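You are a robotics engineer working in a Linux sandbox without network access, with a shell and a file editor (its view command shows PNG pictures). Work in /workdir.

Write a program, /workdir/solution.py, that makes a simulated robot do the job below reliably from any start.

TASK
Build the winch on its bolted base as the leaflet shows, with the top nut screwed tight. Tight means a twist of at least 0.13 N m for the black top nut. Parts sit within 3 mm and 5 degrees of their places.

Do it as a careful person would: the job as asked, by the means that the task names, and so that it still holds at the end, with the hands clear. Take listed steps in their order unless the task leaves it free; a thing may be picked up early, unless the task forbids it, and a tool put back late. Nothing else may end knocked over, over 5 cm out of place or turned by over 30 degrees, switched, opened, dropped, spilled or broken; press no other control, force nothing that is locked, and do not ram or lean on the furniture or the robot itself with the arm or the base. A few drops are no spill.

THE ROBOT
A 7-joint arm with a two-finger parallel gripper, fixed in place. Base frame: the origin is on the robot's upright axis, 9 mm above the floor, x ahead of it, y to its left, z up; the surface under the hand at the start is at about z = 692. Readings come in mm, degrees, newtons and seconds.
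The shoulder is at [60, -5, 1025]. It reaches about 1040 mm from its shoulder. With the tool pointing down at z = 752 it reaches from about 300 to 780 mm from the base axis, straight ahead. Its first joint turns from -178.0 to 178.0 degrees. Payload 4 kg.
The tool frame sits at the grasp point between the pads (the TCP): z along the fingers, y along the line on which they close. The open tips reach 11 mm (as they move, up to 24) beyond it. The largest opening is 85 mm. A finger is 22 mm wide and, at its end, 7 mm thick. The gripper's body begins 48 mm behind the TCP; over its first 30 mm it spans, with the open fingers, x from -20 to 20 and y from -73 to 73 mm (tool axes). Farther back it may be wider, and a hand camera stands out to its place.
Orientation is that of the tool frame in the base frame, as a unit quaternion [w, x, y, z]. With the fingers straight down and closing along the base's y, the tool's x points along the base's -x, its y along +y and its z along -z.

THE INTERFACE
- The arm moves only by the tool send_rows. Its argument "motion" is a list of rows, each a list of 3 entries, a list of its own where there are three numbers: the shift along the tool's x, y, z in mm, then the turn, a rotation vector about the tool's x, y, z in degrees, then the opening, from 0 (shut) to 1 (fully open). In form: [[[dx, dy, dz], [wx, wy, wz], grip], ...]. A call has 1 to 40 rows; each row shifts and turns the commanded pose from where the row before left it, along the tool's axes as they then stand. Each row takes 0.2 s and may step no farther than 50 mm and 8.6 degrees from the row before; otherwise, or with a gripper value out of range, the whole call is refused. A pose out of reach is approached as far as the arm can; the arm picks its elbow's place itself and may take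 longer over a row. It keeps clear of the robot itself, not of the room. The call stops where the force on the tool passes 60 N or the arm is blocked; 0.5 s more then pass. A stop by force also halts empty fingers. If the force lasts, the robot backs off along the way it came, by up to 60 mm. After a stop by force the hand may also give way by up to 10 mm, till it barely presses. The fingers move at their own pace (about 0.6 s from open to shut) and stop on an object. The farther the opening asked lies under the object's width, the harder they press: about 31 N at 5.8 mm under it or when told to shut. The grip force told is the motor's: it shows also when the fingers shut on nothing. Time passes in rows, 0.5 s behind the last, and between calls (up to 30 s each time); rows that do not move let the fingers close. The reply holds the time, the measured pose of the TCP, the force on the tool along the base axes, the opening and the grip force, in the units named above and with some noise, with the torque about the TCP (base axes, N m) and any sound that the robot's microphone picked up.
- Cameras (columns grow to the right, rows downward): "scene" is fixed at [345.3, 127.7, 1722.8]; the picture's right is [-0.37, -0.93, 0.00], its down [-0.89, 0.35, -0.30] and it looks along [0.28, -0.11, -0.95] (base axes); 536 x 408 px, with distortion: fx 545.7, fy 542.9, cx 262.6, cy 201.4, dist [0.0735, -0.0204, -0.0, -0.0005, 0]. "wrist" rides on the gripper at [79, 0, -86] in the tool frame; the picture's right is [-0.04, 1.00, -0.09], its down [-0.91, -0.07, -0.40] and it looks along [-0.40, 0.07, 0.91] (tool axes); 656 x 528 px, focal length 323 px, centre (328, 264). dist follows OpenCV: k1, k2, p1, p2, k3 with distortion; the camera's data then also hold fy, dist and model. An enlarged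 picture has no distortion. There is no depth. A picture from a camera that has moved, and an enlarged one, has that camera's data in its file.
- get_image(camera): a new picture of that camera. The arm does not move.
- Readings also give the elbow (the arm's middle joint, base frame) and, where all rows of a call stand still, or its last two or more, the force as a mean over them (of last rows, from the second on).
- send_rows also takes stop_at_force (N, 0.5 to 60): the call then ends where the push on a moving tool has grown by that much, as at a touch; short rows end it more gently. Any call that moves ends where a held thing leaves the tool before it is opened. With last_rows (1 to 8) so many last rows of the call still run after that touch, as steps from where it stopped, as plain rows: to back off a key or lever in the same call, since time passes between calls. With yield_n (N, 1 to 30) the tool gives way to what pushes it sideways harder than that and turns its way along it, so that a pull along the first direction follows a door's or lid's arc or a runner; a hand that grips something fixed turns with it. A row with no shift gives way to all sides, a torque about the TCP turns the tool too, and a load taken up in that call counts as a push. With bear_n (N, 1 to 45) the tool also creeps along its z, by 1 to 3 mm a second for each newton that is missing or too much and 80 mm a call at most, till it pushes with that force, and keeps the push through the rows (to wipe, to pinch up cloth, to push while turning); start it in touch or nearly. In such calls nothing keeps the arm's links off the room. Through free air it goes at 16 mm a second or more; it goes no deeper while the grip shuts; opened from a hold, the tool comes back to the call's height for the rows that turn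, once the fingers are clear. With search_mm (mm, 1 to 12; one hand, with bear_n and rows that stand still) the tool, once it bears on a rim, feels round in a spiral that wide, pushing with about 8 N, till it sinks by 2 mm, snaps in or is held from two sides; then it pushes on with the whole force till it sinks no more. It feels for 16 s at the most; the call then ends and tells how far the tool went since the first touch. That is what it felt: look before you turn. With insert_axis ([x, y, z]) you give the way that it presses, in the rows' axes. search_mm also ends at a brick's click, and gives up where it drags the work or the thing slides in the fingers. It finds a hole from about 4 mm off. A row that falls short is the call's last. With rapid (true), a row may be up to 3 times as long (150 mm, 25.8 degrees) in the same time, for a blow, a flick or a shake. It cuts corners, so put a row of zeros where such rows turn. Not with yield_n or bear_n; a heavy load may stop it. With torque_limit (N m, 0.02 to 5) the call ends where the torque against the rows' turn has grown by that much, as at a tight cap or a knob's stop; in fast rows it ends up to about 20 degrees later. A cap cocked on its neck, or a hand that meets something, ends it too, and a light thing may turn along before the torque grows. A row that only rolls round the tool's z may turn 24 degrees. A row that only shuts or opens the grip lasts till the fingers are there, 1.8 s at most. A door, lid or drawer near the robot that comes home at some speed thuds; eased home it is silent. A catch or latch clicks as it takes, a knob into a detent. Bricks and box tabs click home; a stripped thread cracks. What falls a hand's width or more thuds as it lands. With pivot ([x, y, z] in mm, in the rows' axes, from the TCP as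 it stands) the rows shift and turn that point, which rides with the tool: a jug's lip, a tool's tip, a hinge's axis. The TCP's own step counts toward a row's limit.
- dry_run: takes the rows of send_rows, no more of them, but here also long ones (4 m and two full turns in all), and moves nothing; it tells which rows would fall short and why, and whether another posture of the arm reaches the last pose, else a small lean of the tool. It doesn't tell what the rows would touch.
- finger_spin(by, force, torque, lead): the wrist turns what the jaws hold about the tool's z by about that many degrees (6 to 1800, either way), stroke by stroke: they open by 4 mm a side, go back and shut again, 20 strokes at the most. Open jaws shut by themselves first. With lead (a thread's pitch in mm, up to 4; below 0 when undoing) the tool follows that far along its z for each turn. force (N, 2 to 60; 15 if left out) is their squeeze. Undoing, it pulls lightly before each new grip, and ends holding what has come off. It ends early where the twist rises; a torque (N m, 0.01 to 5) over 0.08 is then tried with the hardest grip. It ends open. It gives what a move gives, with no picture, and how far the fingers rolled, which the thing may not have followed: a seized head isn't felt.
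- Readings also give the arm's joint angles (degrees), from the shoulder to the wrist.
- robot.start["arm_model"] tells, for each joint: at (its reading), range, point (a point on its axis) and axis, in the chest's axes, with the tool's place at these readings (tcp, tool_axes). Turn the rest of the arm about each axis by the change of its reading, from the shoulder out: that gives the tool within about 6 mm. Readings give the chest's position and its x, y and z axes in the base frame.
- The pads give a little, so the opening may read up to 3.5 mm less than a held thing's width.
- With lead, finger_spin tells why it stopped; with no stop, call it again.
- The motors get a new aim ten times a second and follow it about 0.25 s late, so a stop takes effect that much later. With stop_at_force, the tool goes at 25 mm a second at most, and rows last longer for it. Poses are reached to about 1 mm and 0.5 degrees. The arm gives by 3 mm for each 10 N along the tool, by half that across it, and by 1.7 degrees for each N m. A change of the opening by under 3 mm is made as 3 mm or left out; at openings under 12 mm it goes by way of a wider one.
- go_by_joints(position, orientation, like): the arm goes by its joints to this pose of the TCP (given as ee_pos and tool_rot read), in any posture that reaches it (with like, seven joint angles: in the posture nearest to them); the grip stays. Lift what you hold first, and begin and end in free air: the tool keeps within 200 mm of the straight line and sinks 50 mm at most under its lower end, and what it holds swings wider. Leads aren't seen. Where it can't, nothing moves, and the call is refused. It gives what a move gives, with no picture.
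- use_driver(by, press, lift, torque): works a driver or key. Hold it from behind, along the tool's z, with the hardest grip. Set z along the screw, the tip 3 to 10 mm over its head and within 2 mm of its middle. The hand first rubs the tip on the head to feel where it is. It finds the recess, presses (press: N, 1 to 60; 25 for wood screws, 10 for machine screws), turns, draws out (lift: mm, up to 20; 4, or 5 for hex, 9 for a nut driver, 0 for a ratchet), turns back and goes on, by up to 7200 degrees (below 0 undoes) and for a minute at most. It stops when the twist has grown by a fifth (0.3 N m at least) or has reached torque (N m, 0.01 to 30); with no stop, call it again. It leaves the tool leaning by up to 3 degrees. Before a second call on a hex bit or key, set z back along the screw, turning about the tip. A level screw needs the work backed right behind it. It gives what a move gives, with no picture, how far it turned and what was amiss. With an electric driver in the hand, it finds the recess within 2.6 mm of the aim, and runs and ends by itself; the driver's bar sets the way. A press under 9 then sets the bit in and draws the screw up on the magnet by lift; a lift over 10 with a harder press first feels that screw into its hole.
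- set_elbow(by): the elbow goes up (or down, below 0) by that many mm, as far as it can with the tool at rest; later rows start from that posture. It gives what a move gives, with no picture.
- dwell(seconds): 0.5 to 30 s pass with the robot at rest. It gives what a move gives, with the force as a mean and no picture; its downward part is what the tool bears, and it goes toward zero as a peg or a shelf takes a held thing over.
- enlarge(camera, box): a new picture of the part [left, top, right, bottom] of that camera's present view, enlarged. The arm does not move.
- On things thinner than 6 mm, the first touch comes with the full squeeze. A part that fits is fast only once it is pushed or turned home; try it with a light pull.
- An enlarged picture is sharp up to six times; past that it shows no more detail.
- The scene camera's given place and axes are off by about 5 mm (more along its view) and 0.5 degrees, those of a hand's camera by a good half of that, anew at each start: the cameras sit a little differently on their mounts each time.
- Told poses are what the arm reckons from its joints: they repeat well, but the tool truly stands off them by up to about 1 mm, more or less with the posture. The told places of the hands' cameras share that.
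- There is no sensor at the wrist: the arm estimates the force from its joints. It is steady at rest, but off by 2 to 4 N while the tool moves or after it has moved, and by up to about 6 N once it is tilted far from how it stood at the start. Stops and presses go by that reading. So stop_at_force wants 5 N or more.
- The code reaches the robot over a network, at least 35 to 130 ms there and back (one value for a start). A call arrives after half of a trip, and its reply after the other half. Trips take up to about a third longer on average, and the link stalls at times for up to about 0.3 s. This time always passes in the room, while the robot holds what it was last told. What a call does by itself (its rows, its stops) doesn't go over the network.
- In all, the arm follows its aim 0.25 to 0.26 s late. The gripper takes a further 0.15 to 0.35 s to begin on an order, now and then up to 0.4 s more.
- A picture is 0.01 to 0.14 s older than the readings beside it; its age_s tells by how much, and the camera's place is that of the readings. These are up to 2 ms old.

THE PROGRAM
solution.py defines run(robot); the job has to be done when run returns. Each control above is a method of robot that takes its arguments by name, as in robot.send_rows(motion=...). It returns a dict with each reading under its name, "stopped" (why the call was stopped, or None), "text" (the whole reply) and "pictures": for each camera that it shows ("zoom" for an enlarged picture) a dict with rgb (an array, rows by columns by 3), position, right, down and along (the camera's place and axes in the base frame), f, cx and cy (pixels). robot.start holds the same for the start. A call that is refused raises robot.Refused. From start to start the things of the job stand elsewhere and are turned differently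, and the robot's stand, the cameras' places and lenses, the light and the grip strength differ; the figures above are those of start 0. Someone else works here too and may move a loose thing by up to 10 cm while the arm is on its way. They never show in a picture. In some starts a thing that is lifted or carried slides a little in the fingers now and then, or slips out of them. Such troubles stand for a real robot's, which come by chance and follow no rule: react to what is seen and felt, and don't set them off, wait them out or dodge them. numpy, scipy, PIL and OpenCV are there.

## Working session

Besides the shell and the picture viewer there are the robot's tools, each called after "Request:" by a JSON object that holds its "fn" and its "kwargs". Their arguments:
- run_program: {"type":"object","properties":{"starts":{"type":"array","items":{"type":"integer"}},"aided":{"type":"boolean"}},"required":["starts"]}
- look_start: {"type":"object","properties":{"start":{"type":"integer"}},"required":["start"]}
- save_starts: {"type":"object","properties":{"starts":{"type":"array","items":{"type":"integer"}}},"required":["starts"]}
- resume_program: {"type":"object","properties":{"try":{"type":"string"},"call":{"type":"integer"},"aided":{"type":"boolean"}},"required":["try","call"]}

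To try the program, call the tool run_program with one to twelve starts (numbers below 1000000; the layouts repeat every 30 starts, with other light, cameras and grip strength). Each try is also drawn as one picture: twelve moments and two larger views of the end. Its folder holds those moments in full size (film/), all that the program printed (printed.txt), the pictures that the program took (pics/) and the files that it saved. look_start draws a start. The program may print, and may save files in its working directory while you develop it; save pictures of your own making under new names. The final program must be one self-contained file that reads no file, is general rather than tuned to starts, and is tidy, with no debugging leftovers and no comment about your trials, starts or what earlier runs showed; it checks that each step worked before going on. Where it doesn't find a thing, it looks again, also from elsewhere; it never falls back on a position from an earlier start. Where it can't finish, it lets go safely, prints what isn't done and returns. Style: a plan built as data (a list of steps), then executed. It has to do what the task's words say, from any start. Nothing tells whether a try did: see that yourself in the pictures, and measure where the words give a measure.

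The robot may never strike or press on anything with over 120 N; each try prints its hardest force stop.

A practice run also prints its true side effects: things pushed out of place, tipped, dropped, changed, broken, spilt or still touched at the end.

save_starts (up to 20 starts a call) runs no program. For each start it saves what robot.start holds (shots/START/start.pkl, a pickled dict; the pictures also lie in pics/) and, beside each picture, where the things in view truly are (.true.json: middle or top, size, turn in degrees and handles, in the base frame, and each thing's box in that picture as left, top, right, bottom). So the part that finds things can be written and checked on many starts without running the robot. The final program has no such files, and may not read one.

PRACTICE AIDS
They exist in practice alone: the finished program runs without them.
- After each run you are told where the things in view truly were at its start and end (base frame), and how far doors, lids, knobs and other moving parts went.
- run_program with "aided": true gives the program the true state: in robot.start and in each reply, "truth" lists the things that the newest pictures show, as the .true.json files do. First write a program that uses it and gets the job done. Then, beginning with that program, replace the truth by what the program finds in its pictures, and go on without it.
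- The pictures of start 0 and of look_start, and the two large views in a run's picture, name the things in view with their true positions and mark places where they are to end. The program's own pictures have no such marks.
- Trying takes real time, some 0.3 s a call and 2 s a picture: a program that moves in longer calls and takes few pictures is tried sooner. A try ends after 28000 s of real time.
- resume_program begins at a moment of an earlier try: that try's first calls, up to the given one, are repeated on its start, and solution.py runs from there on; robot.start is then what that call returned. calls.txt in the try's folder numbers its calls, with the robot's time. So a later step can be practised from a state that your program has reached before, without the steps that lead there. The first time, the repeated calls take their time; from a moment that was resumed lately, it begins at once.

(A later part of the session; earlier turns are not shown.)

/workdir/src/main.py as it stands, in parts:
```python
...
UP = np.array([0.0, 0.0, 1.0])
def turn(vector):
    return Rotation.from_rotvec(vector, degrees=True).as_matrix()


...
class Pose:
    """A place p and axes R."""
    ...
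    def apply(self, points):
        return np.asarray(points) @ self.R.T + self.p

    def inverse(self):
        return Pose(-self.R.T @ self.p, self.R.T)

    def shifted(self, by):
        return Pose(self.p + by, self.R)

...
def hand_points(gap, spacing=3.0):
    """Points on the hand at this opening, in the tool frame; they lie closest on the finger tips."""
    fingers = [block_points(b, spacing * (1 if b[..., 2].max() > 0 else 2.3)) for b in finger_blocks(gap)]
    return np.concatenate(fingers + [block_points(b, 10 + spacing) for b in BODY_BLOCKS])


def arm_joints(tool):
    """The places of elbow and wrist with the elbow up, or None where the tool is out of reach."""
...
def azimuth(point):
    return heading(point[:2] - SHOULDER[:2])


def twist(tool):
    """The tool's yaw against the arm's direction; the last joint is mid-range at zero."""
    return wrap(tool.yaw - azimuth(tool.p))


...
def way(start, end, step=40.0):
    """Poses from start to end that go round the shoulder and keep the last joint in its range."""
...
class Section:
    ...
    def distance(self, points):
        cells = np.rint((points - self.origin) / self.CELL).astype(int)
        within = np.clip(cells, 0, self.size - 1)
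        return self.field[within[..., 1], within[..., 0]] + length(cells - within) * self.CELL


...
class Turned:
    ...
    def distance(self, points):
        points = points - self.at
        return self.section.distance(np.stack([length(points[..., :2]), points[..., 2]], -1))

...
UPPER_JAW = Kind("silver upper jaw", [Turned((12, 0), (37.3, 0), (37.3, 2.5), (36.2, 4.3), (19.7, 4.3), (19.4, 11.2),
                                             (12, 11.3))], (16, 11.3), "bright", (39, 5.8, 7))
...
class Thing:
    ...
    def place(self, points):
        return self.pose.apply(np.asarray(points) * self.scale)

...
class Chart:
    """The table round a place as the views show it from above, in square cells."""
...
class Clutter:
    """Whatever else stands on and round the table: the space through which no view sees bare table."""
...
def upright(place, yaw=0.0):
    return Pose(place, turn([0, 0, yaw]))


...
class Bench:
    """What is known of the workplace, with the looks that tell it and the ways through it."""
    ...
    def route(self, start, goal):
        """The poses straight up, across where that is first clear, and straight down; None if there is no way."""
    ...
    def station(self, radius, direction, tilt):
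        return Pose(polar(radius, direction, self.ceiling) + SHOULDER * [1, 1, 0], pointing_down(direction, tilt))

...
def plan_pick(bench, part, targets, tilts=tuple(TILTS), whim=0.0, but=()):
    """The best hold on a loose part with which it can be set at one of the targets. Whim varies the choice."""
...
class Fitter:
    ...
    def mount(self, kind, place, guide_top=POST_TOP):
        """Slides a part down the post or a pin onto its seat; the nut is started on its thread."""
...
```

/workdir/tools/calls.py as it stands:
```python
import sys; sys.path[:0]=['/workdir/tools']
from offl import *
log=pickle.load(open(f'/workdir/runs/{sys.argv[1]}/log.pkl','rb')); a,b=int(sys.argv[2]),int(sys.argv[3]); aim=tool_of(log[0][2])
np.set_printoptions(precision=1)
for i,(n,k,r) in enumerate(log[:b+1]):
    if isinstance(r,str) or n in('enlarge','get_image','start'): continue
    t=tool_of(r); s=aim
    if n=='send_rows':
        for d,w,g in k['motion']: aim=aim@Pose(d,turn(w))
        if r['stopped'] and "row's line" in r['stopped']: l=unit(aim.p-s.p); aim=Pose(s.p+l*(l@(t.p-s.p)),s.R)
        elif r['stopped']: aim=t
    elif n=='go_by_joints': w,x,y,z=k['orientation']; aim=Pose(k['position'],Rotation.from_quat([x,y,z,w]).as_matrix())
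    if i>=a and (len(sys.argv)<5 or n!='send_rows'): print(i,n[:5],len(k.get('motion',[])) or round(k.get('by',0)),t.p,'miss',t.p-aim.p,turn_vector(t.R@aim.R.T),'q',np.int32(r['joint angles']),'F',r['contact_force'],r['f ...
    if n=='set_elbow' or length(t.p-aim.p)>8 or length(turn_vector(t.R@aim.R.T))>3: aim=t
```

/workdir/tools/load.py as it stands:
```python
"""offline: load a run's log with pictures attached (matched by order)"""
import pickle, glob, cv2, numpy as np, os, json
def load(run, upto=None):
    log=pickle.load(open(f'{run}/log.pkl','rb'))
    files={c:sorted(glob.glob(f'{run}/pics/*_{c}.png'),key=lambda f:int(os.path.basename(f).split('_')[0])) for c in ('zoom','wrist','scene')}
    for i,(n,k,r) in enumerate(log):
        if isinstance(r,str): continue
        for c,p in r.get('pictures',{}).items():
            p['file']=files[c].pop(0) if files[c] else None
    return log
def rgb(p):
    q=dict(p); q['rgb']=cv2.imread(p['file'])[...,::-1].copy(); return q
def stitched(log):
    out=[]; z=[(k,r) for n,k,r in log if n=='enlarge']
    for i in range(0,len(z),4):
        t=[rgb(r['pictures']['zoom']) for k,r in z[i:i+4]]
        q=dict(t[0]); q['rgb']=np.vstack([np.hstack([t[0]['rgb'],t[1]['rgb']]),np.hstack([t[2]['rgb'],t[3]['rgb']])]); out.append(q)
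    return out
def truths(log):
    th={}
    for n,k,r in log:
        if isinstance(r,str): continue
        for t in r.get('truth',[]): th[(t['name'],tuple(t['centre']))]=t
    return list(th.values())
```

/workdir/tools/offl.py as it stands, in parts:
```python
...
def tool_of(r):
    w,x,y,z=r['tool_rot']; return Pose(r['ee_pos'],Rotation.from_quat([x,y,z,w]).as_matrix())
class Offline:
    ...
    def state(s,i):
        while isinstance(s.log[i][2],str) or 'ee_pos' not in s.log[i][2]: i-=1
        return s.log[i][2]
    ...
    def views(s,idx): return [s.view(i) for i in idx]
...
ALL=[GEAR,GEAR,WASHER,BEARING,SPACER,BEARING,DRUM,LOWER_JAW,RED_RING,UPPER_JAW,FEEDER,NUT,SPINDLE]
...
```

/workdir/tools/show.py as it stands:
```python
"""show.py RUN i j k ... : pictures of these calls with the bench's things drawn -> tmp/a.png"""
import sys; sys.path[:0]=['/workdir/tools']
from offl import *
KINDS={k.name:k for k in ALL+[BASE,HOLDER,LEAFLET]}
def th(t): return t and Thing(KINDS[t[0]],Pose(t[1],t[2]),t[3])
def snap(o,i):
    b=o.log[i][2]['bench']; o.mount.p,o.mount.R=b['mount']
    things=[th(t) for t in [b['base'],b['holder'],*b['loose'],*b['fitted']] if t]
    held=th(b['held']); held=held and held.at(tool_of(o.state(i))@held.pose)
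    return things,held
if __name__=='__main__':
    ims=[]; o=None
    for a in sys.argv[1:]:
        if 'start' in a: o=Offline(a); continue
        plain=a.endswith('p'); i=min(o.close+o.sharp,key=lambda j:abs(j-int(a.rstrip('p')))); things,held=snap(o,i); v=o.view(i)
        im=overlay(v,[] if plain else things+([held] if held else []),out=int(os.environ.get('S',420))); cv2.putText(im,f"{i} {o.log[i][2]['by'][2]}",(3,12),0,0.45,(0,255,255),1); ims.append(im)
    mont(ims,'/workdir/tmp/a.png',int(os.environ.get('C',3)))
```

View /workdir/tmp/a.png

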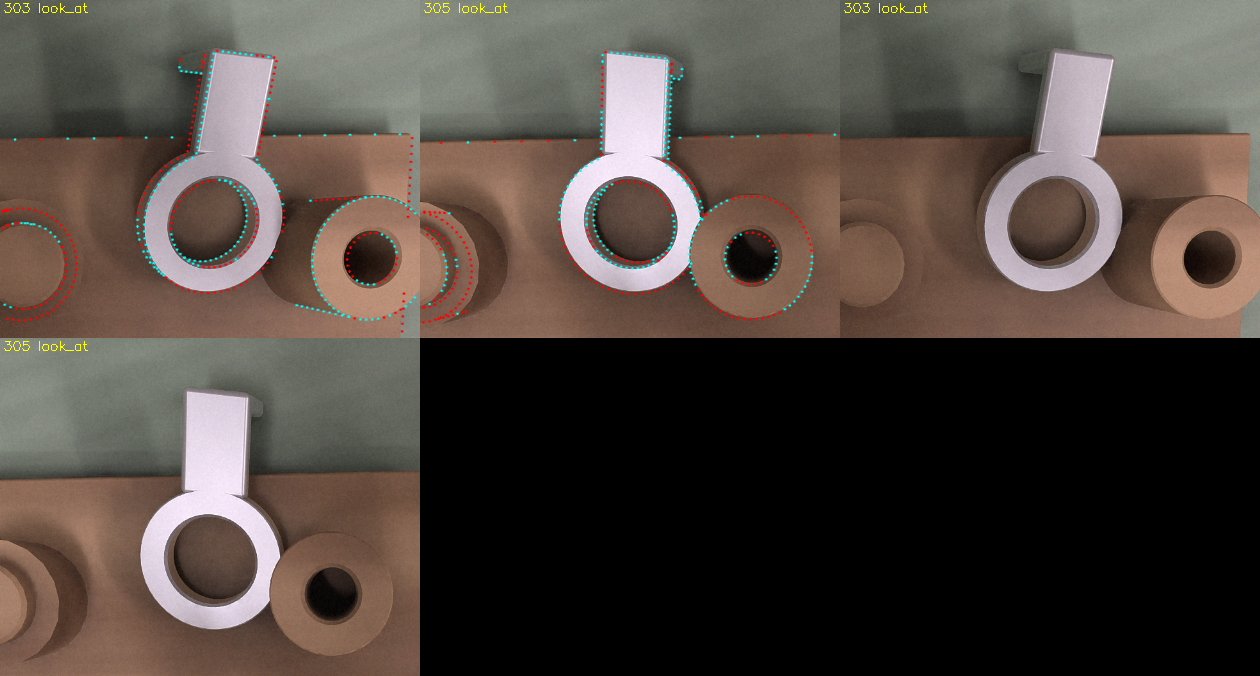

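```bash
cd /workdir && cat src/parts/20_shapes.py
```

```text
# ---------------------------------------------------------------- the things' shapes

class Section:
    """A flat figure within closed outlines; tells the signed distance of points from it."""
    CELL, BORDER = 0.25, 20.0

    def __init__(self, outlines):
        corners = np.concatenate(outlines)
        self.origin = corners.min(0) - self.BORDER
        self.size = ((corners.max(0) + self.BORDER - self.origin) / self.CELL).astype(int)
        inside = np.zeros(self.size[::-1], np.uint8)
        cv2.fillPoly(inside, [np.rint((line - self.origin) / self.CELL).astype(np.int32) for line in outlines], 1)
        outer, inner = (cv2.distanceTransform(side, cv2.DIST_L2, 5) for side in (1 - inside, inside))
        self.field = (outer - inner) * self.CELL

    def distance(self, points):
        cells = np.rint((points - self.origin) / self.CELL).astype(int)
        within = np.clip(cells, 0, self.size - 1)
        return self.field[within[..., 1], within[..., 0]] + length(cells - within) * self.CELL


def circle(radius, count=48, start=0.0, end=360.0):
    angles = np.radians(np.linspace(start, end, count, endpoint=end - start < 360))
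    return np.stack([np.cos(angles), np.sin(angles)], 1) * np.reshape(radius, (-1, 1))


def rectangle(x0, x1, half_width):
    return np.array([[x0, -half_width], [x1, -half_width], [x1, half_width], [x0, half_width]], float)


def raised(points, z):
    return np.column_stack([points, np.broadcast_to(z, len(points))])


class Turned:
    """A profile of (radius, height) corners, turned about an upright axis."""

    def __init__(self, *profile, at=(0.0, 0.0)):
        self.profile = np.array(profile, float)
        self.at = np.array([at[0], at[1], 0.0])
        self.section = Section([self.profile])

    def distance(self, points):
        points = points - self.at
        return self.section.distance(np.stack([length(points[..., :2]), points[..., 2]], -1))

    def edges(self, eye):
        """Points and directions of the rims, and of the flanks' outlines as the eye sees them."""
        for radius, z in self.profile[self.profile[:, 0] > 0]:
            ring = circle(1.0, int(np.clip(radius * 4, 16, 72)))
            yield raised(ring * radius, z) + self.at, raised(ring[:, ::-1] * [-1, 1], 0.0)
        eye = eye - self.at
        for a, b in zip(self.profile, self.profile[1:]):
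            if b[1] - a[1] > 10:
                grazing = (a[0] + (eye[2] - a[1]) * (b[0] - a[0]) / (b[1] - a[1])) / max(length(eye[:2]), 1e-6)
                line = np.linspace(a, b, int(length(b - a) / 3) + 2)[1:-1]
                for side in (-1, 1) if abs(grazing) < 0.9 else ():
                    axes = np.array([polar(1.0, heading(eye) + side * np.degrees(np.arccos(grazing))), UP])
                    yield line @ axes + self.at, np.tile(unit(b - a) @ axes, (len(line), 1))


class Prism:
    """A flat figure, with or without holes, between two heights."""

    def __init__(self, bottom, top, *outlines):
        self.bottom, self.top, self.outlines = bottom, top, outlines
        self.section = Section(outlines)

    def distance(self, points):
        across = self.section.distance(points[..., :2])
        along = np.maximum(self.bottom - points[..., 2], points[..., 2] - self.top)
        return np.hypot(across.clip(0), along.clip(0)) + np.minimum(np.maximum(across, along), 0)

    def edges(self, _eye):
        """Points and directions of the upper and lower rims."""
        for outline in self.outlines:
            sides = np.roll(outline, -1, 0) - outline
            counts = np.clip(length(sides) / 1.5, 1, 30).astype(int)
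            shares = np.concatenate([(np.arange(count) + 0.5) / count for count in counts])
            starts, sides = np.repeat(outline, counts, 0), np.repeat(sides, counts, 0)
            for z in (self.bottom, self.top):
                yield raised(starts + sides * shares[:, None], z), raised(unit(sides), 0.0)


def tube(bore, radius, height):
    return Turned((bore, 0), (radius, 0), (radius, height), (bore, height))


def cog(teeth, root, tip):
    corners = [(root, -0.29), (tip, -0.13), (tip, 0.13), (root, 0.29)]
    return np.array([polar(r, (tooth + share) * 360 / teeth)[:2] for tooth in range(teeth) for r, share in corners])


# A kind of thing at its usual size; the whole set is scaled by what the base measures.
# face: radius and height of a circle on its top; colour: how that looks;
# grip: the width where it is held, and the best and the worst height for the pads' lower end.
Kind = namedtuple("Kind", "name pieces face colour grip", defaults=(None, None, None))

PLATE_TOP, DISC_TOP, POST_TOP, PIN_TOP, PIN_OFFSET = 11.0, 19.0, 116.0, 31.1, 37.2
DISC = Kind("disc", [Turned((0, PLATE_TOP), (62.7, PLATE_TOP), (62.7, 17), (60.8, DISC_TOP), (0, DISC_TOP))])
POST = Kind("post", [Turned((6.14, 33), (11.8, 33), (11.9, 114.3), (10.36, POST_TOP), (7.33, POST_TOP), (6.14, 114.45))])
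PINS = [Turned((0, 17), (3.8, 17), (3.8, 30.1), (2.8, PIN_TOP), (0, PIN_TOP), at=(side * PIN_OFFSET, 0))
        for side in (-1, 1)]
CASTING = Kind("casting", [*DISC.pieces, *POST.pieces, *PINS, Turned((0, 17), (18.6, 17), (18.6, 32.2), (0, 32.2))])
BASE = Kind("base", [*CASTING.pieces, Prism(0, PLATE_TOP, rectangle(-83, 83, 83)),
                     *(Turned((0, 17), (4.4, 19.2), (0, 21), at=polar(47.3, a)) for a in (60, 120, 240, 300))])
HOLDER = Kind("parts holder", [
    Prism(0, 11.8, rectangle(-112.3, 112.3, 34.1)),
    Turned((0, 9), (15, 9), (15, 18.3), (10.8, 18.3), (10.8, 23), (0, 23), at=(-78.6, 0)),
    Turned((0, 9), (14.5, 9), (14.5, 30), (10.8, 30), (10.8, 35.4), (0, 35.4), at=(-4.7, 0)),
    Turned((6.5, 9), (15.5, 9), (15.5, 39.5), (6.5, 39.5), at=(83.2, 0))])
LEAFLET = Kind("leaflet", [Prism(-215, 215, np.array([[0.0, 0.0], [250, 0], [150, 300]]))])

GEAR = Kind("brass gear", [Prism(0, 11.4, cog(16, 14.05, 16.7), circle(4.2, 24))], (10, 11.4), "yellow", (33.3, 2, 5))
WASHER = Kind("white thrust washer", [tube(12.3, 21.6, 3.6)], (17, 3.6), "bright", (43.2, -3.5, 1))
BEARING = Kind("roller bearing", [tube(12.4, 16.6, 15.3)], (14.5, 15.3), "dark", (33.2, 2, 7))
SPACER = Kind("blue spacer", [tube(12.2, 16.1, 9.2)], (14.2, 9.2), "blue", (32.2, 1.5, 3.5))
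DRUM = Kind("winch drum", [Turned((56, 0), (59.8, 0), (59.8, 13.2), (56.9, 17), (28.5, 35), (29, 56.2), (17.1, 56.2),
                                  (17.1, 16), (56, 12))], (23, 56.2), "dark", (57.5, 40, 46))
LOWER_JAW = Kind("black lower jaw", [Turned((12, 0), (37.2, 0), (37.2, 2), (21.6, 4), (21.6, 12.8), (20.6, 13.8),
                                            (12, 13.8))], (16.5, 13.8), "dark", (43.2, 6.5, 8))
RED_RING = Kind("red stripper ring", [tube(22.3, 26.5, 8.2)], (24.4, 8.2), "red", (53, 2, 4))
UPPER_JAW = Kind("silver upper jaw", [Turned((12, 0), (37.3, 0), (37.3, 2.5), (36.2, 4.3), (19.7, 4.3), (19.4, 11.2),
                                             (12, 11.3))], (16, 11.3), "bright", (39, 5.8, 7))
FEEDER = Kind("feeder arm", [
    Prism(0, 7, np.vstack([circle(19.5, 56, 25.5, 334.5), [[44.5, -8.4], [44.5, 8.4]]]), circle(12.1)),
    Prism(-19.3, 1, rectangle(40.5, 44.5, 8.4))], (16, 7), "bright", (39, 1.2, 3))
FLANGE_WIDTH = 74.5  # of either jaw
NUT = Kind("black top nut", [tube(12.9, 18.3, 12.2)], (15.6, 12.2), "dark", (36.6, 3, 6))
SPINDLE = Kind("winch spindle", [Turned((0, 0), (5.8, 0), (5.8, 58.5), (10.8, 58.5), (10.8, 76.2), (9.8, 77.2),
                                        (0, 77.2))], (8.5, 77.2), "bright", (21.6, 67, 54))


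class Thing:
    """A thing of some kind at its pose and at the scale of this winch, with the width where it is to be held."""

    def __init__(self, kind, pose, scale, width=None):
        self.kind, self.pose, self.scale = kind, pose, np.array(scale, float)
        self.width = width or kind.grip and kind.grip[0] * scale[0]

    def at(self, pose):
        return Thing(self.kind, pose, self.scale, self.width)

    def place(self, points):
        return self.pose.apply(np.asarray(points) * self.scale)

    def own(self, points):
        return self.pose.inverse().apply(points) / self.scale

    def distance(self, points):
        points = self.own(points)
        return np.min([piece.distance(points) for piece in self.kind.pieces], 0) * self.scale.min()

    def edges(self, eye):
        """The edges' points and directions in the thing's own frame."""
        lines = [line for piece in self.kind.pieces for line in piece.edges(self.own(eye))]
        return [np.concatenate(half) for half in zip(*lines)]

    @cached_property
    def outline(self):
        return self.place(self.edges(self.place([1000, 0, 0]))[0])

    @cached_property
    def bounds(self):
        return self.outline.min(0), self.outline.max(0)

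    @property
    def top(self):
        return self.place([0, 0, self.kind.face[1]])

    def face(self, above=0.5):
        return self.place(raised(circle(self.kind.face[0], 24), self.kind.face[1] + above))
```

```bash
cd /workdir && export OMP_NUM_THREADS=1 OPENBLAS_NUM_THREADS=1; cat tools/stock.py; cat tools/offl.py; awk '/#50[0-9] /,/#570 /' runs/020_start15/printed.txt | grep "pick\|fit" | cut -c1-150; awk '/#139 /,/#232 /' runs/020_start17/printed.txt | cut -c1-200; timeout 200 python3 tools/calls.py 020_start17 140 156
```

```text
"""stock.py RUN k [odd] : redo take_stock on the k-th survey (6 views), with the bench as it was just after"""
import sys; sys.path[:0]=['/workdir/tools']
from show import *
def survey(run,k):
    o=Offline(run); idx=o.sharp[6*k:6*k+6]; vs=o.views(idx)
    j=next((i for i in o.close if i>idx[-1] and 'calibrate' not in o.log[i][2]['by']),idx[-1]); snap(o,j); b=o.log[j][2]['bench']
    return o,vs,b
if __name__=='__main__':
    o,vs,b=survey(sys.argv[1],int(sys.argv[2])); base=th(b['base']); fitted=list(map(th,b['fitted'])); kinds=list(ALL)
    for f in fitted: kinds.remove(f.kind)
    t=time.time(); chart=Chart(base.pose.p,vs); known=[base,th(b['holder']),th(b['leaflet'])]+fitted
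    found=find_parts(kinds,chart,base.scale,known,len(sys.argv)>3); print('%.0f s'%(time.time()-t))
    for v,x in sorted(find_parts.seen,key=lambda e:-e[0]):
        if v>.42: print('*' if x in found else ' ',short(x.kind),'%.2f'%v,(x.pose.p-UP*base.pose.p[2]).round(1),'lean %.0f low %.1f'%(x.pose.lean,x.bounds[0][2]-base.pose.p[2]))
import sys,time; sys.path[:0]=['/workdir/tools','/workdir/src']
from load import *; from draw import *; from mont import mont
from main import *
import main
np.set_printoptions(suppress=True,linewidth=170,precision=2)
def tool_of(r):
    w,x,y,z=r['tool_rot']; return Pose(r['ee_pos'],Rotation.from_quat([x,y,z,w]).as_matrix())
class Offline:
    def __init__(s,run):
        s.log=load(run if '/' in run else 'runs/'+run); s.mount=Pose([0,0,0]); s.palette=None
        s.sharp=[i for i,(n,k,r) in enumerate(s.log) if n=='enlarge' and k['box']==[0,0,328,264] and i+3<len(s.log) and s.log[i+3][0]=='enlarge']
        tiles={i+j for i in s.sharp for j in range(4)}
        s.close=[i for i,(n,k,r) in enumerate(s.log) if n=='enlarge' and i not in tiles]
        s.wide=[i for i,(n,k,r) in enumerate(s.log) if n=='get_image']
    def state(s,i):
        while isinstance(s.log[i][2],str) or 'ee_pos' not in s.log[i][2]: i-=1
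        return s.log[i][2]
    def view(s,i):
        r=s.state(i); pic=lambda j:rgb(list(s.log[j][2]['pictures'].values())[0])
        if i in s.sharp:
            ps=[pic(i+j) for j in range(4)]
            a,b,c,d=(p['rgb'] for p in ps); p={**ps[0],'rgb':joined(joined(a,b,1),joined(c,d,1),0)}
        else: p=pic(i)
        v=View(p,s.mount,tool_of(r),r['finger_gap'])
        if i not in s.close:
            if s.palette is None and s.sharp and i!=s.sharp[0]: s.view(s.sharp[0])
            s.palette=v.name_colours(s.palette)
        return v
    def views(s,idx): return [s.view(i) for i in idx]
def calibrated(run):
    "offline, survey views, base (cached)"
    o=Offline(run); vs=o.views(o.sharp[:5]); f=f'/workdir/tmp/cal_{run}.pkl'
    if not os.path.exists(f):
        base=find_base(vs,o.log[0][2]['ee_pos'][2]-np.arange(200,430,4)); cv=o.views(o.close[:15]); c=Thing(CASTING,base.pose,base.scale)
        c=best_match([c], grid(steps(3, 1.5), steps(3, 1.5), steps(9, 1.5)), cv, 3)
        c=fit(c, cv, slack(yaw=3, scale=0.03, mount=1), reaches=(5, 3, 1.5, 0.7, 0.4)); pickle.dump((o.mount,c.pose,c.scale),open(f,'wb'))
    m,p,sc=pickle.load(open(f,'rb')); o.mount.p,o.mount.R=m.p,m.R
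    return o,vs,Thing(BASE,p,sc)
ALL=[GEAR,GEAR,WASHER,BEARING,SPACER,BEARING,DRUM,LOWER_JAW,RED_RING,UPPER_JAW,FEEDER,NUT,SPINDLE]
short=lambda k:k.name.split()[-2 if 'jaw' in k.name or 'arm' in k.name else -1][:4]
def true_things(s):
    th={}
    for c in ('scene','wrist'):
        for t in json.load(open(f'/workdir/shots/{s}/pics/000_{c}.true.json'))['things']: th[(t['name'],tuple(t['centre']))]=t
    return list(th.values())
  #504   fit tripper ring [0.94 0.94 0.93 0.93] 0 [624.8, 71.3, 767.3] lean 0.0
  #509   fit er upper jaw [0.91 0.91 0.91 0.91] 0 [771.4, -41.3, 682.8] lean 0.0
  #509 pick silver upper jaw cost 0.2 tilt -0 twist 33 spare 14
  #519   fit er upper jaw [0.92 0.92 0.92 0.92] 0 [771.4, -41.4, 682.5] lean 0.0
  #519 pick silver upper jaw cost 0.6 tilt -0 twist 33 spare 14
  #529   fit er upper jaw [0.92 0.92 0.92 0.92] 0 [771.3, -41.5, 682.4] lean 0.0
  #529 pick silver upper jaw cost 0.8 tilt -0 twist 33 spare 14
  #539   fit er upper jaw [0.9  0.9  0.9  0.91] 0 [771.5, -41.4, 682.6] lean 0.0
  #539 pick silver upper jaw cost 0.4 tilt -0 twist 33 spare 14
  #549   fit er upper jaw [0.91 0.91 0.93 0.93] 0 [771.2, -41.3, 682.6] lean 0.0
  #549 pick silver upper jaw cost 1.3 tilt 0 twist 78 spare 14
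  #559   fit er upper jaw [0.91 0.91 0.92 0.92] 0 [771.4, -41.4, 682.4] lean 0.0
  #559 pick silver upper jaw cost 1.1 tilt 25 twist -27 spare 14
  #569   fit er upper jaw [0.94 0.93 0.93 0.94] 0 [624.5, 70.8, 815.7] lean 0.2
  #578   fit er upper jaw [0.91 0.91 0.91 0.9 ] 0 [623.8, 71.0, 778.1] lean 0.0
  #583   fit feeder arm [0.78 0.78] 0 [426.2, 95.6, 689.2] lean 18.8
  #583 pick feeder arm cost 1.1 tilt -18 twist 14 spare 14
  #594   fit feeder arm [0.77 0.79 0.86 0.85] 1 [624.3, 69.1, 814.0] lean 0.2
  #603   fit feeder arm [0.87 0.87 0.86 0.81] 0 [624.0, 71.3, 789.3] lean 0.0
  #608   fit lack top nut [0.85 0.85 0.85 0.85] 1 [768.7, 129.4, 682.7] lean 0.0
  #613   fit lack top nut [0.84 0.84 0.85 0.85] 0 [768.7, 129.5, 682.4] lean 0.0
  #613 pick black top nut cost 0.3 tilt 12 twist 5 spare 14
  #623   fit lack top nut [0.83 0.84 0.84 0.84] 1 [545.8, 259.2, 700.0] lean 0.3
  #633   fit lack top nut [0.88 0.88 0.87 0.87] 0 [546.8, 259.9, 683.3] lean 0.0
  #633 pick black top nut cost 0.0 tilt -0 twist 2 spare 14
  #643   fit lack top nut [0.91 0.92 0.93 0.94] 1 [624.6, 71.2, 814.6] lean 0.1
  #654   fit lack top nut [0.86 0.86 0.85 0.85] 0 [624.5, 71.0, 803.4] lean 0.0
  #702   fit lack top nut [0.93 0.93 0.94 0.94] 0 [624.6, 70.9, 798.6] lean 0.0
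  #707   fit inch spindle [0.95 0.95 0.95 0.95] 0 [786.0, -157.5, 683.4] lean 0.0
  #707 pick winch spindle cost 0.4 tilt 12 twist -18 spare 14
  #717   fit inch spindle [0.88 0.88 0.88 0.88] 0 [625.5, 71.1, 815.3] lean 0.2
  #726   fit inch spindle [0.96 0.96 0.98 0.98] 0 [625.0, 71.0, 743.3] lean 0.0
140 set_e 200 [364.2   5.2 894.2] miss [ 0.6  0.5 -1.1] [-0.3 -0.  -0.1] q [-46   7 -41 138 -10  20  38] F [1.2, 0.9, 1.0] 57.2 REACH 
142 send_ 13 [269.3 225.4 895.1] miss [ 0.1  0.  -0.2] [-0.1  0.1 -0.1] q [ 50   5  -6 138  27  23 -57] F [0.6, -0.7, 0.9] 57.2  
145 send_ 1 [269.3 225.4 895.1] miss [ 0.1  0.  -0.2] [-0.1  0.1 -0.1] q [ 50   5  -6 138  27  23 -57] F [0.5, -0.8, 1.0] 47.2  
146 send_ 21 [ 544.4 -124.5  952.7] miss [-0.5 -0.4 -0.2] [0.  0.2 0. ] q [-10  19   5 103  -3  38   3] F [-0.3, 1.3, 0.3] 47.2  
147 go_by 0 [ 544.5 -124.7  952.2] miss [ 0.3  0.  -0.2] [-0.1  0.   0.2] q [-22  20 -10 103   6  38  -5] F [0.1, 0.8, 0.4] 47.2  
148 send_ 23 [364.5 120.6 699.9] miss [-0.5 -0.   0.5] [ 0.  -0.1  0.2] q [-39  65 -39 130  41   2  65] F [-0.5, -0.3, 0.6] 47.2  
149 set_e 200 [364.4 120.8 699.9] miss [-0.6  0.2  0.5] [ 0.  -0.1  0.2] q [-39  65 -38 130  24   1  82] F [-0.7, 0.1, 0.9] 47.2 REACH 
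150 send_ 4 [365.1 119.  695.5] miss [ 0.9 -0.6 -0.1] [-0.2  0.3 -0. ] q [-38  65 -37 129  24   2  82] F [-0.7, 0.0, 0.7] 47.2  
151 send_ 3 [363.7 120.6 693.1] miss [ 0.5  0.5 -0. ] [ 0.   0.1 -0.1] q [-38  66 -37 130  24   1  83] F [-0.4, 0.1, 0.5] 47.2  
153 send_ 1 [363.9 120.5 693.1] miss [ 0.7  0.4 -0. ] [ 0.   0.1 -0.1] q [-38  66 -37 130  24   1  83] F [-0.3, -0.1, 0.5] 53.2  
154 send_ 15 [364.3 119.8 952.1] miss [ 1.5 -0.6 -0.3] [ 0.   0.1 -0.1] q [-65  37 -80 122   3  43  77] F [0.8, -0.1, -0.5] 53.2  
155 send_ 18 [363.5   5.2 896.3] miss [ 1.5  0.1 -0.2] [0.1 0.1 0.1] q [-57   9 -53 138  -3  20  32] F [1.3, 0.8, 1.3] 53.2  
```

```bash
cd /workdir && export OMP_NUM_THREADS=1 OPENBLAS_NUM_THREADS=1; timeout 200 python3 tools/show.py 020_start17 141 143 151 152 020_start15 506 508
```

```text
(no output)
```

View /workdir/tmp/a.png

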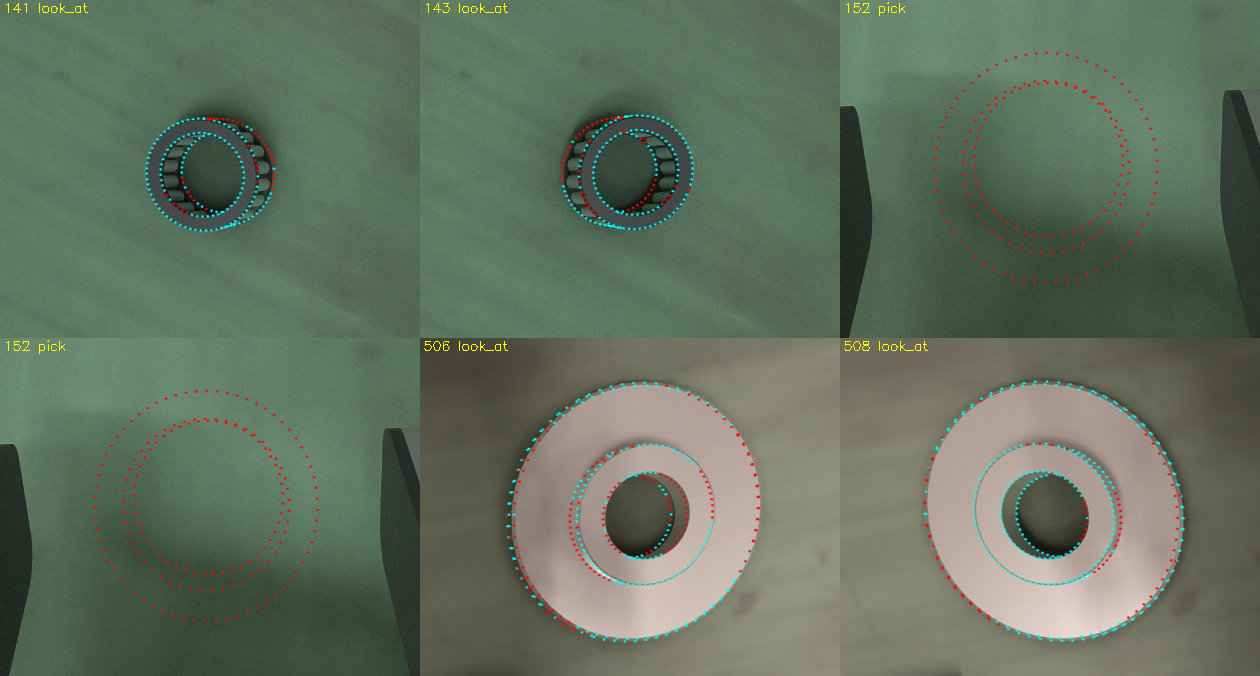

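```bash
cd /workdir && export OMP_NUM_THREADS=1 OPENBLAS_NUM_THREADS=1; cat > tools/bench.py <<'E'
"""bench_at(run, i): the Bench as it was at picture call i (clutter from the last survey before)"""
import sys; sys.path[:0]=['/workdir/tools']
from show import *
def bench_at(run,i):
    o=Offline(run); i=min(o.close+o.wide,key=lambda j:abs(j-i)); snap(o,i); s=o.log[i][2]['bench']
    class R: pass
    r=R(); r.start=dict(o.state(i)); w=o.wide[0]; r.start['pictures']={'wrist':rgb(o.log[w][2]['pictures']['wrist'])}
    b=Bench(r,ALL); b.bracket=tool_of(o.state(w)).inverse()@b.lens.told; b.mount.p,b.mount.R=o.mount.p,o.mount.R
    b.base,b.holder,b.leaflet,b.held=(th(s[k]) for k in ('base','holder','leaflet','held')); b.loose=list(map(th,s['loose'])); b.fitted=list(map(th,s['fitted']))
    b.ceiling=b.table+310
    idx=[j for j in o.sharp if j<i][-6:]; j=next(j for j in o.close if j>idx[-1] and 'calibrate' not in o.log[j][2]['by']); s2=o.log[j][2]['bench']
    b.chart=Chart(b.base.pose.p,o.views(idx)); b.clutter=Clutter(b.chart,[t for t in (b.base,b.holder,b.leaflet) if t]+list(map(th,s2['loose']+s2['fitted'])))
    return o,b
E
cat > tmp/t40.py <<'E'
import sys; sys.path[:0]=['/workdir/tools']
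from bench import *
o,b=bench_at('020_start15',509)
part=[p for p in b.loose if p.kind is UPPER_JAW][0]
seat=b.base.place((0,0,90.6)); targets=[upright(seat,y) for y in range(0,360,15)]
hold=plan_pick(b,part,targets); print(hold.cost,twist(hold.tool),hold.gap); b.arm.opening=hold.gap
print('leaflet',b.leaflet.pose.p,b.leaflet.scale)
for h in range(28,380,25):
    p=hold.tool.shifted(UP*h); pts=p.apply(hand_points(round(hold.gap),9.0))
    print(h,bool(arm_joints(p)),'clutter %.0f leaflet %.0f all %.0f'%(b.clutter.distance(pts).min(),b.leaflet.distance(pts).min(),b.distance(pts,far=60).min()), pts[b.clutter.distance(pts).argmin()])
E
timeout 300 python3 tmp/t40.py; grep -n "#191\|#222\|#227" runs/020_start17/printed.txt; timeout 200 python3 tools/stock.py 020_start17 1
```

```text
0.3696612270141917 18.271738977937048 54.16294558400054
leaflet [823.65 106.93 683.07] [1.   1.14 0.87]
28 True clutter 16 leaflet 39 all 16 [831.47 -73.35 897.44]
53 True clutter 16 leaflet 48 all 16 [831.47 -73.35 922.44]
78 True clutter 16 leaflet 56 all 16 [831.47 -73.35 947.44]
103 True clutter 18 leaflet 64 all 18 [831.47 -73.35 972.44]
128 True clutter 27 leaflet 73 all 27 [849.21 -43.41 936.33]
153 True clutter 27 leaflet 81 all 27 [849.21 -43.41 961.33]
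178 True clutter 35 leaflet 89 all 35 [849.21 -43.41 986.33]
203 True clutter 39 leaflet 98 all 39 [797.21 -97.4  956.04]
228 True clutter 43 leaflet 106 all 43 [797.21 -97.4  981.04]
253 True clutter 48 leaflet 121 all 48 [792.88 -70.79 948.54]
278 True clutter 49 leaflet 140 all 49 [792.88 -70.79 973.54]
303 True clutter 59 leaflet 149 all 59 [792.88 -70.79 998.54]
328 False clutter 76 leaflet 157 all 60 [ 792.88  -70.79 1023.54]
353 False clutter 97 leaflet 165 all 60 [ 792.88  -70.79 1048.54]
378 False clutter 114 leaflet 172 all 60 [ 831.47  -73.35 1247.44]
43:  #191   merits [] false []
44:  #191 stock 9 missing ['roller bearing']
45:  #222   merits [] false []
46:  #222 stock 10 missing []
47:  #227   fit ller bearing [0.83 0.83 0.85 0.85] 0 [647.5, -73.6, 642.6] lean 0.0
48:  #227 pick roller bearing cost 5.0 tilt 35 twist -23 spare 9
18 s
* ring 0.88 [ 343.5 -180.7    0.5] lean 0 low 0.4
* spac 0.85 [448.2  -9.2   0.9] lean 1 low 0.6
* drum 0.74 [570.8  99.9   0.9] lean 0 low 0.8
* feed 0.73 [ 507.6 -419.     7.2] lean 19 low 0.3
* nut 0.72 [386.   -3.7   0.7] lean 1 low 0.4
* bear 0.69 [647.9 -73.3   0.4] lean 0 low 0.3
* lowe 0.66 [ 571.6 -274.2    0.7] lean 0 low 0.5
* uppe 0.64 [511.8 297.    0.5] lean 1 low -0.1
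* spin 0.49 [ 579.  -349.1    0.7] lean 2 low 0.5
  nut 0.43 [647.  -72.8   2.4] lean 6 low 0.6
```

```bash
cd /workdir && export OMP_NUM_THREADS=1 OPENBLAS_NUM_THREADS=1; cat >> tmp/t40.py <<'E'
st=b.station(500,azimuth(b.base.pose.p),18)
tool=Pose(hold.tool.p,turn([0,0,15])@hold.tool.R); goal=tool.shifted(UP*28)
print('route',b.route(st,goal) is not None, b.route(st,hold.tool.shifted(UP*28)) is not None)
for h in range(28,380,25):
    p=tool.shifted(UP*h); w=way(st,p,15)
    print(h,all(map(arm_joints,w)),['%.0f'%b.distance(q.apply(hand_points(round(hold.gap),9.0)),far=60).min() for q in w[-6:]])
f=b.clutter.field; hgt=(f<=0).sum(2)*9
cv2.imwrite('tmp/a.png',np.hstack([cv2.resize(np.uint8(hgt.clip(0,270)*0.9),(480,480),interpolation=0),np.uint8(b.chart.table*255)])[::-1,::-1])
E
timeout 300 python3 tmp/t40.py | tail -17; grep -n "fit ller bearing" runs/020_start17/printed.txt
```

```text
378 False clutter 114 leaflet 172 all 60 [ 831.47  -73.35 1247.44]
route True True
28 True ['59', '60', '52', '42', '32', '23']
53 True ['60', '60', '53', '43', '33', '23']
78 True ['60', '60', '56', '44', '33', '23']
103 True ['60', '60', '60', '49', '37', '25']
128 True ['60', '60', '60', '50', '38', '26']
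153 True ['60', '60', '60', '52', '38', '26']
178 True ['60', '60', '60', '53', '39', '26']
203 True ['60', '60', '60', '53', '39', '26']
228 True ['60', '60', '60', '60', '45', '30']
253 True ['60', '60', '60', '60', '55', '42']
278 True ['60', '60', '60', '60', '59', '45']
303 False ['60', '60', '60', '60', '60', '57']
328 False ['60', '60', '60', '60', '60', '60']
353 False ['60', '60', '60', '60', '60', '60']
378 False ['60', '60', '60', '60', '60', '60']
35:  #144   fit ller bearing [0.95 0.95 0.94 0.95] 0 [364.2, 130.1, 643.6] lean 0.0
42:  #159   fit ller bearing [0. 0. 0. 0.] 0 [362.6, 131.8, 643.7] lean 0.0
47:  #227   fit ller bearing [0.83 0.83 0.85 0.85] 0 [647.5, -73.6, 642.6] lean 0.0
50:  #238   fit ller bearing [0.97 0.97 0.97 0.96] 0 [538.2, -123.3, 778.1] lean 0.3
53:  #247   fit ller bearing [0.87 0.87 0.85 0.85] 0 [538.8, -123.2, 681.7] lean 0.0
66:  #278   fit ller bearing [0.85 0.86 0.9  0.91] 1 [301.0, 176.0, 643.1] lean 0.0
69:  #289   fit ller bearing [0.95 0.94 0.93 0.95] 0 [539.4, -122.5, 779.6] lean 0.5
72:  #299   fit ller bearing [0.9  0.9  0.88 0.91] 0 [538.5, -123.3, 708.5] lean 0.0
```

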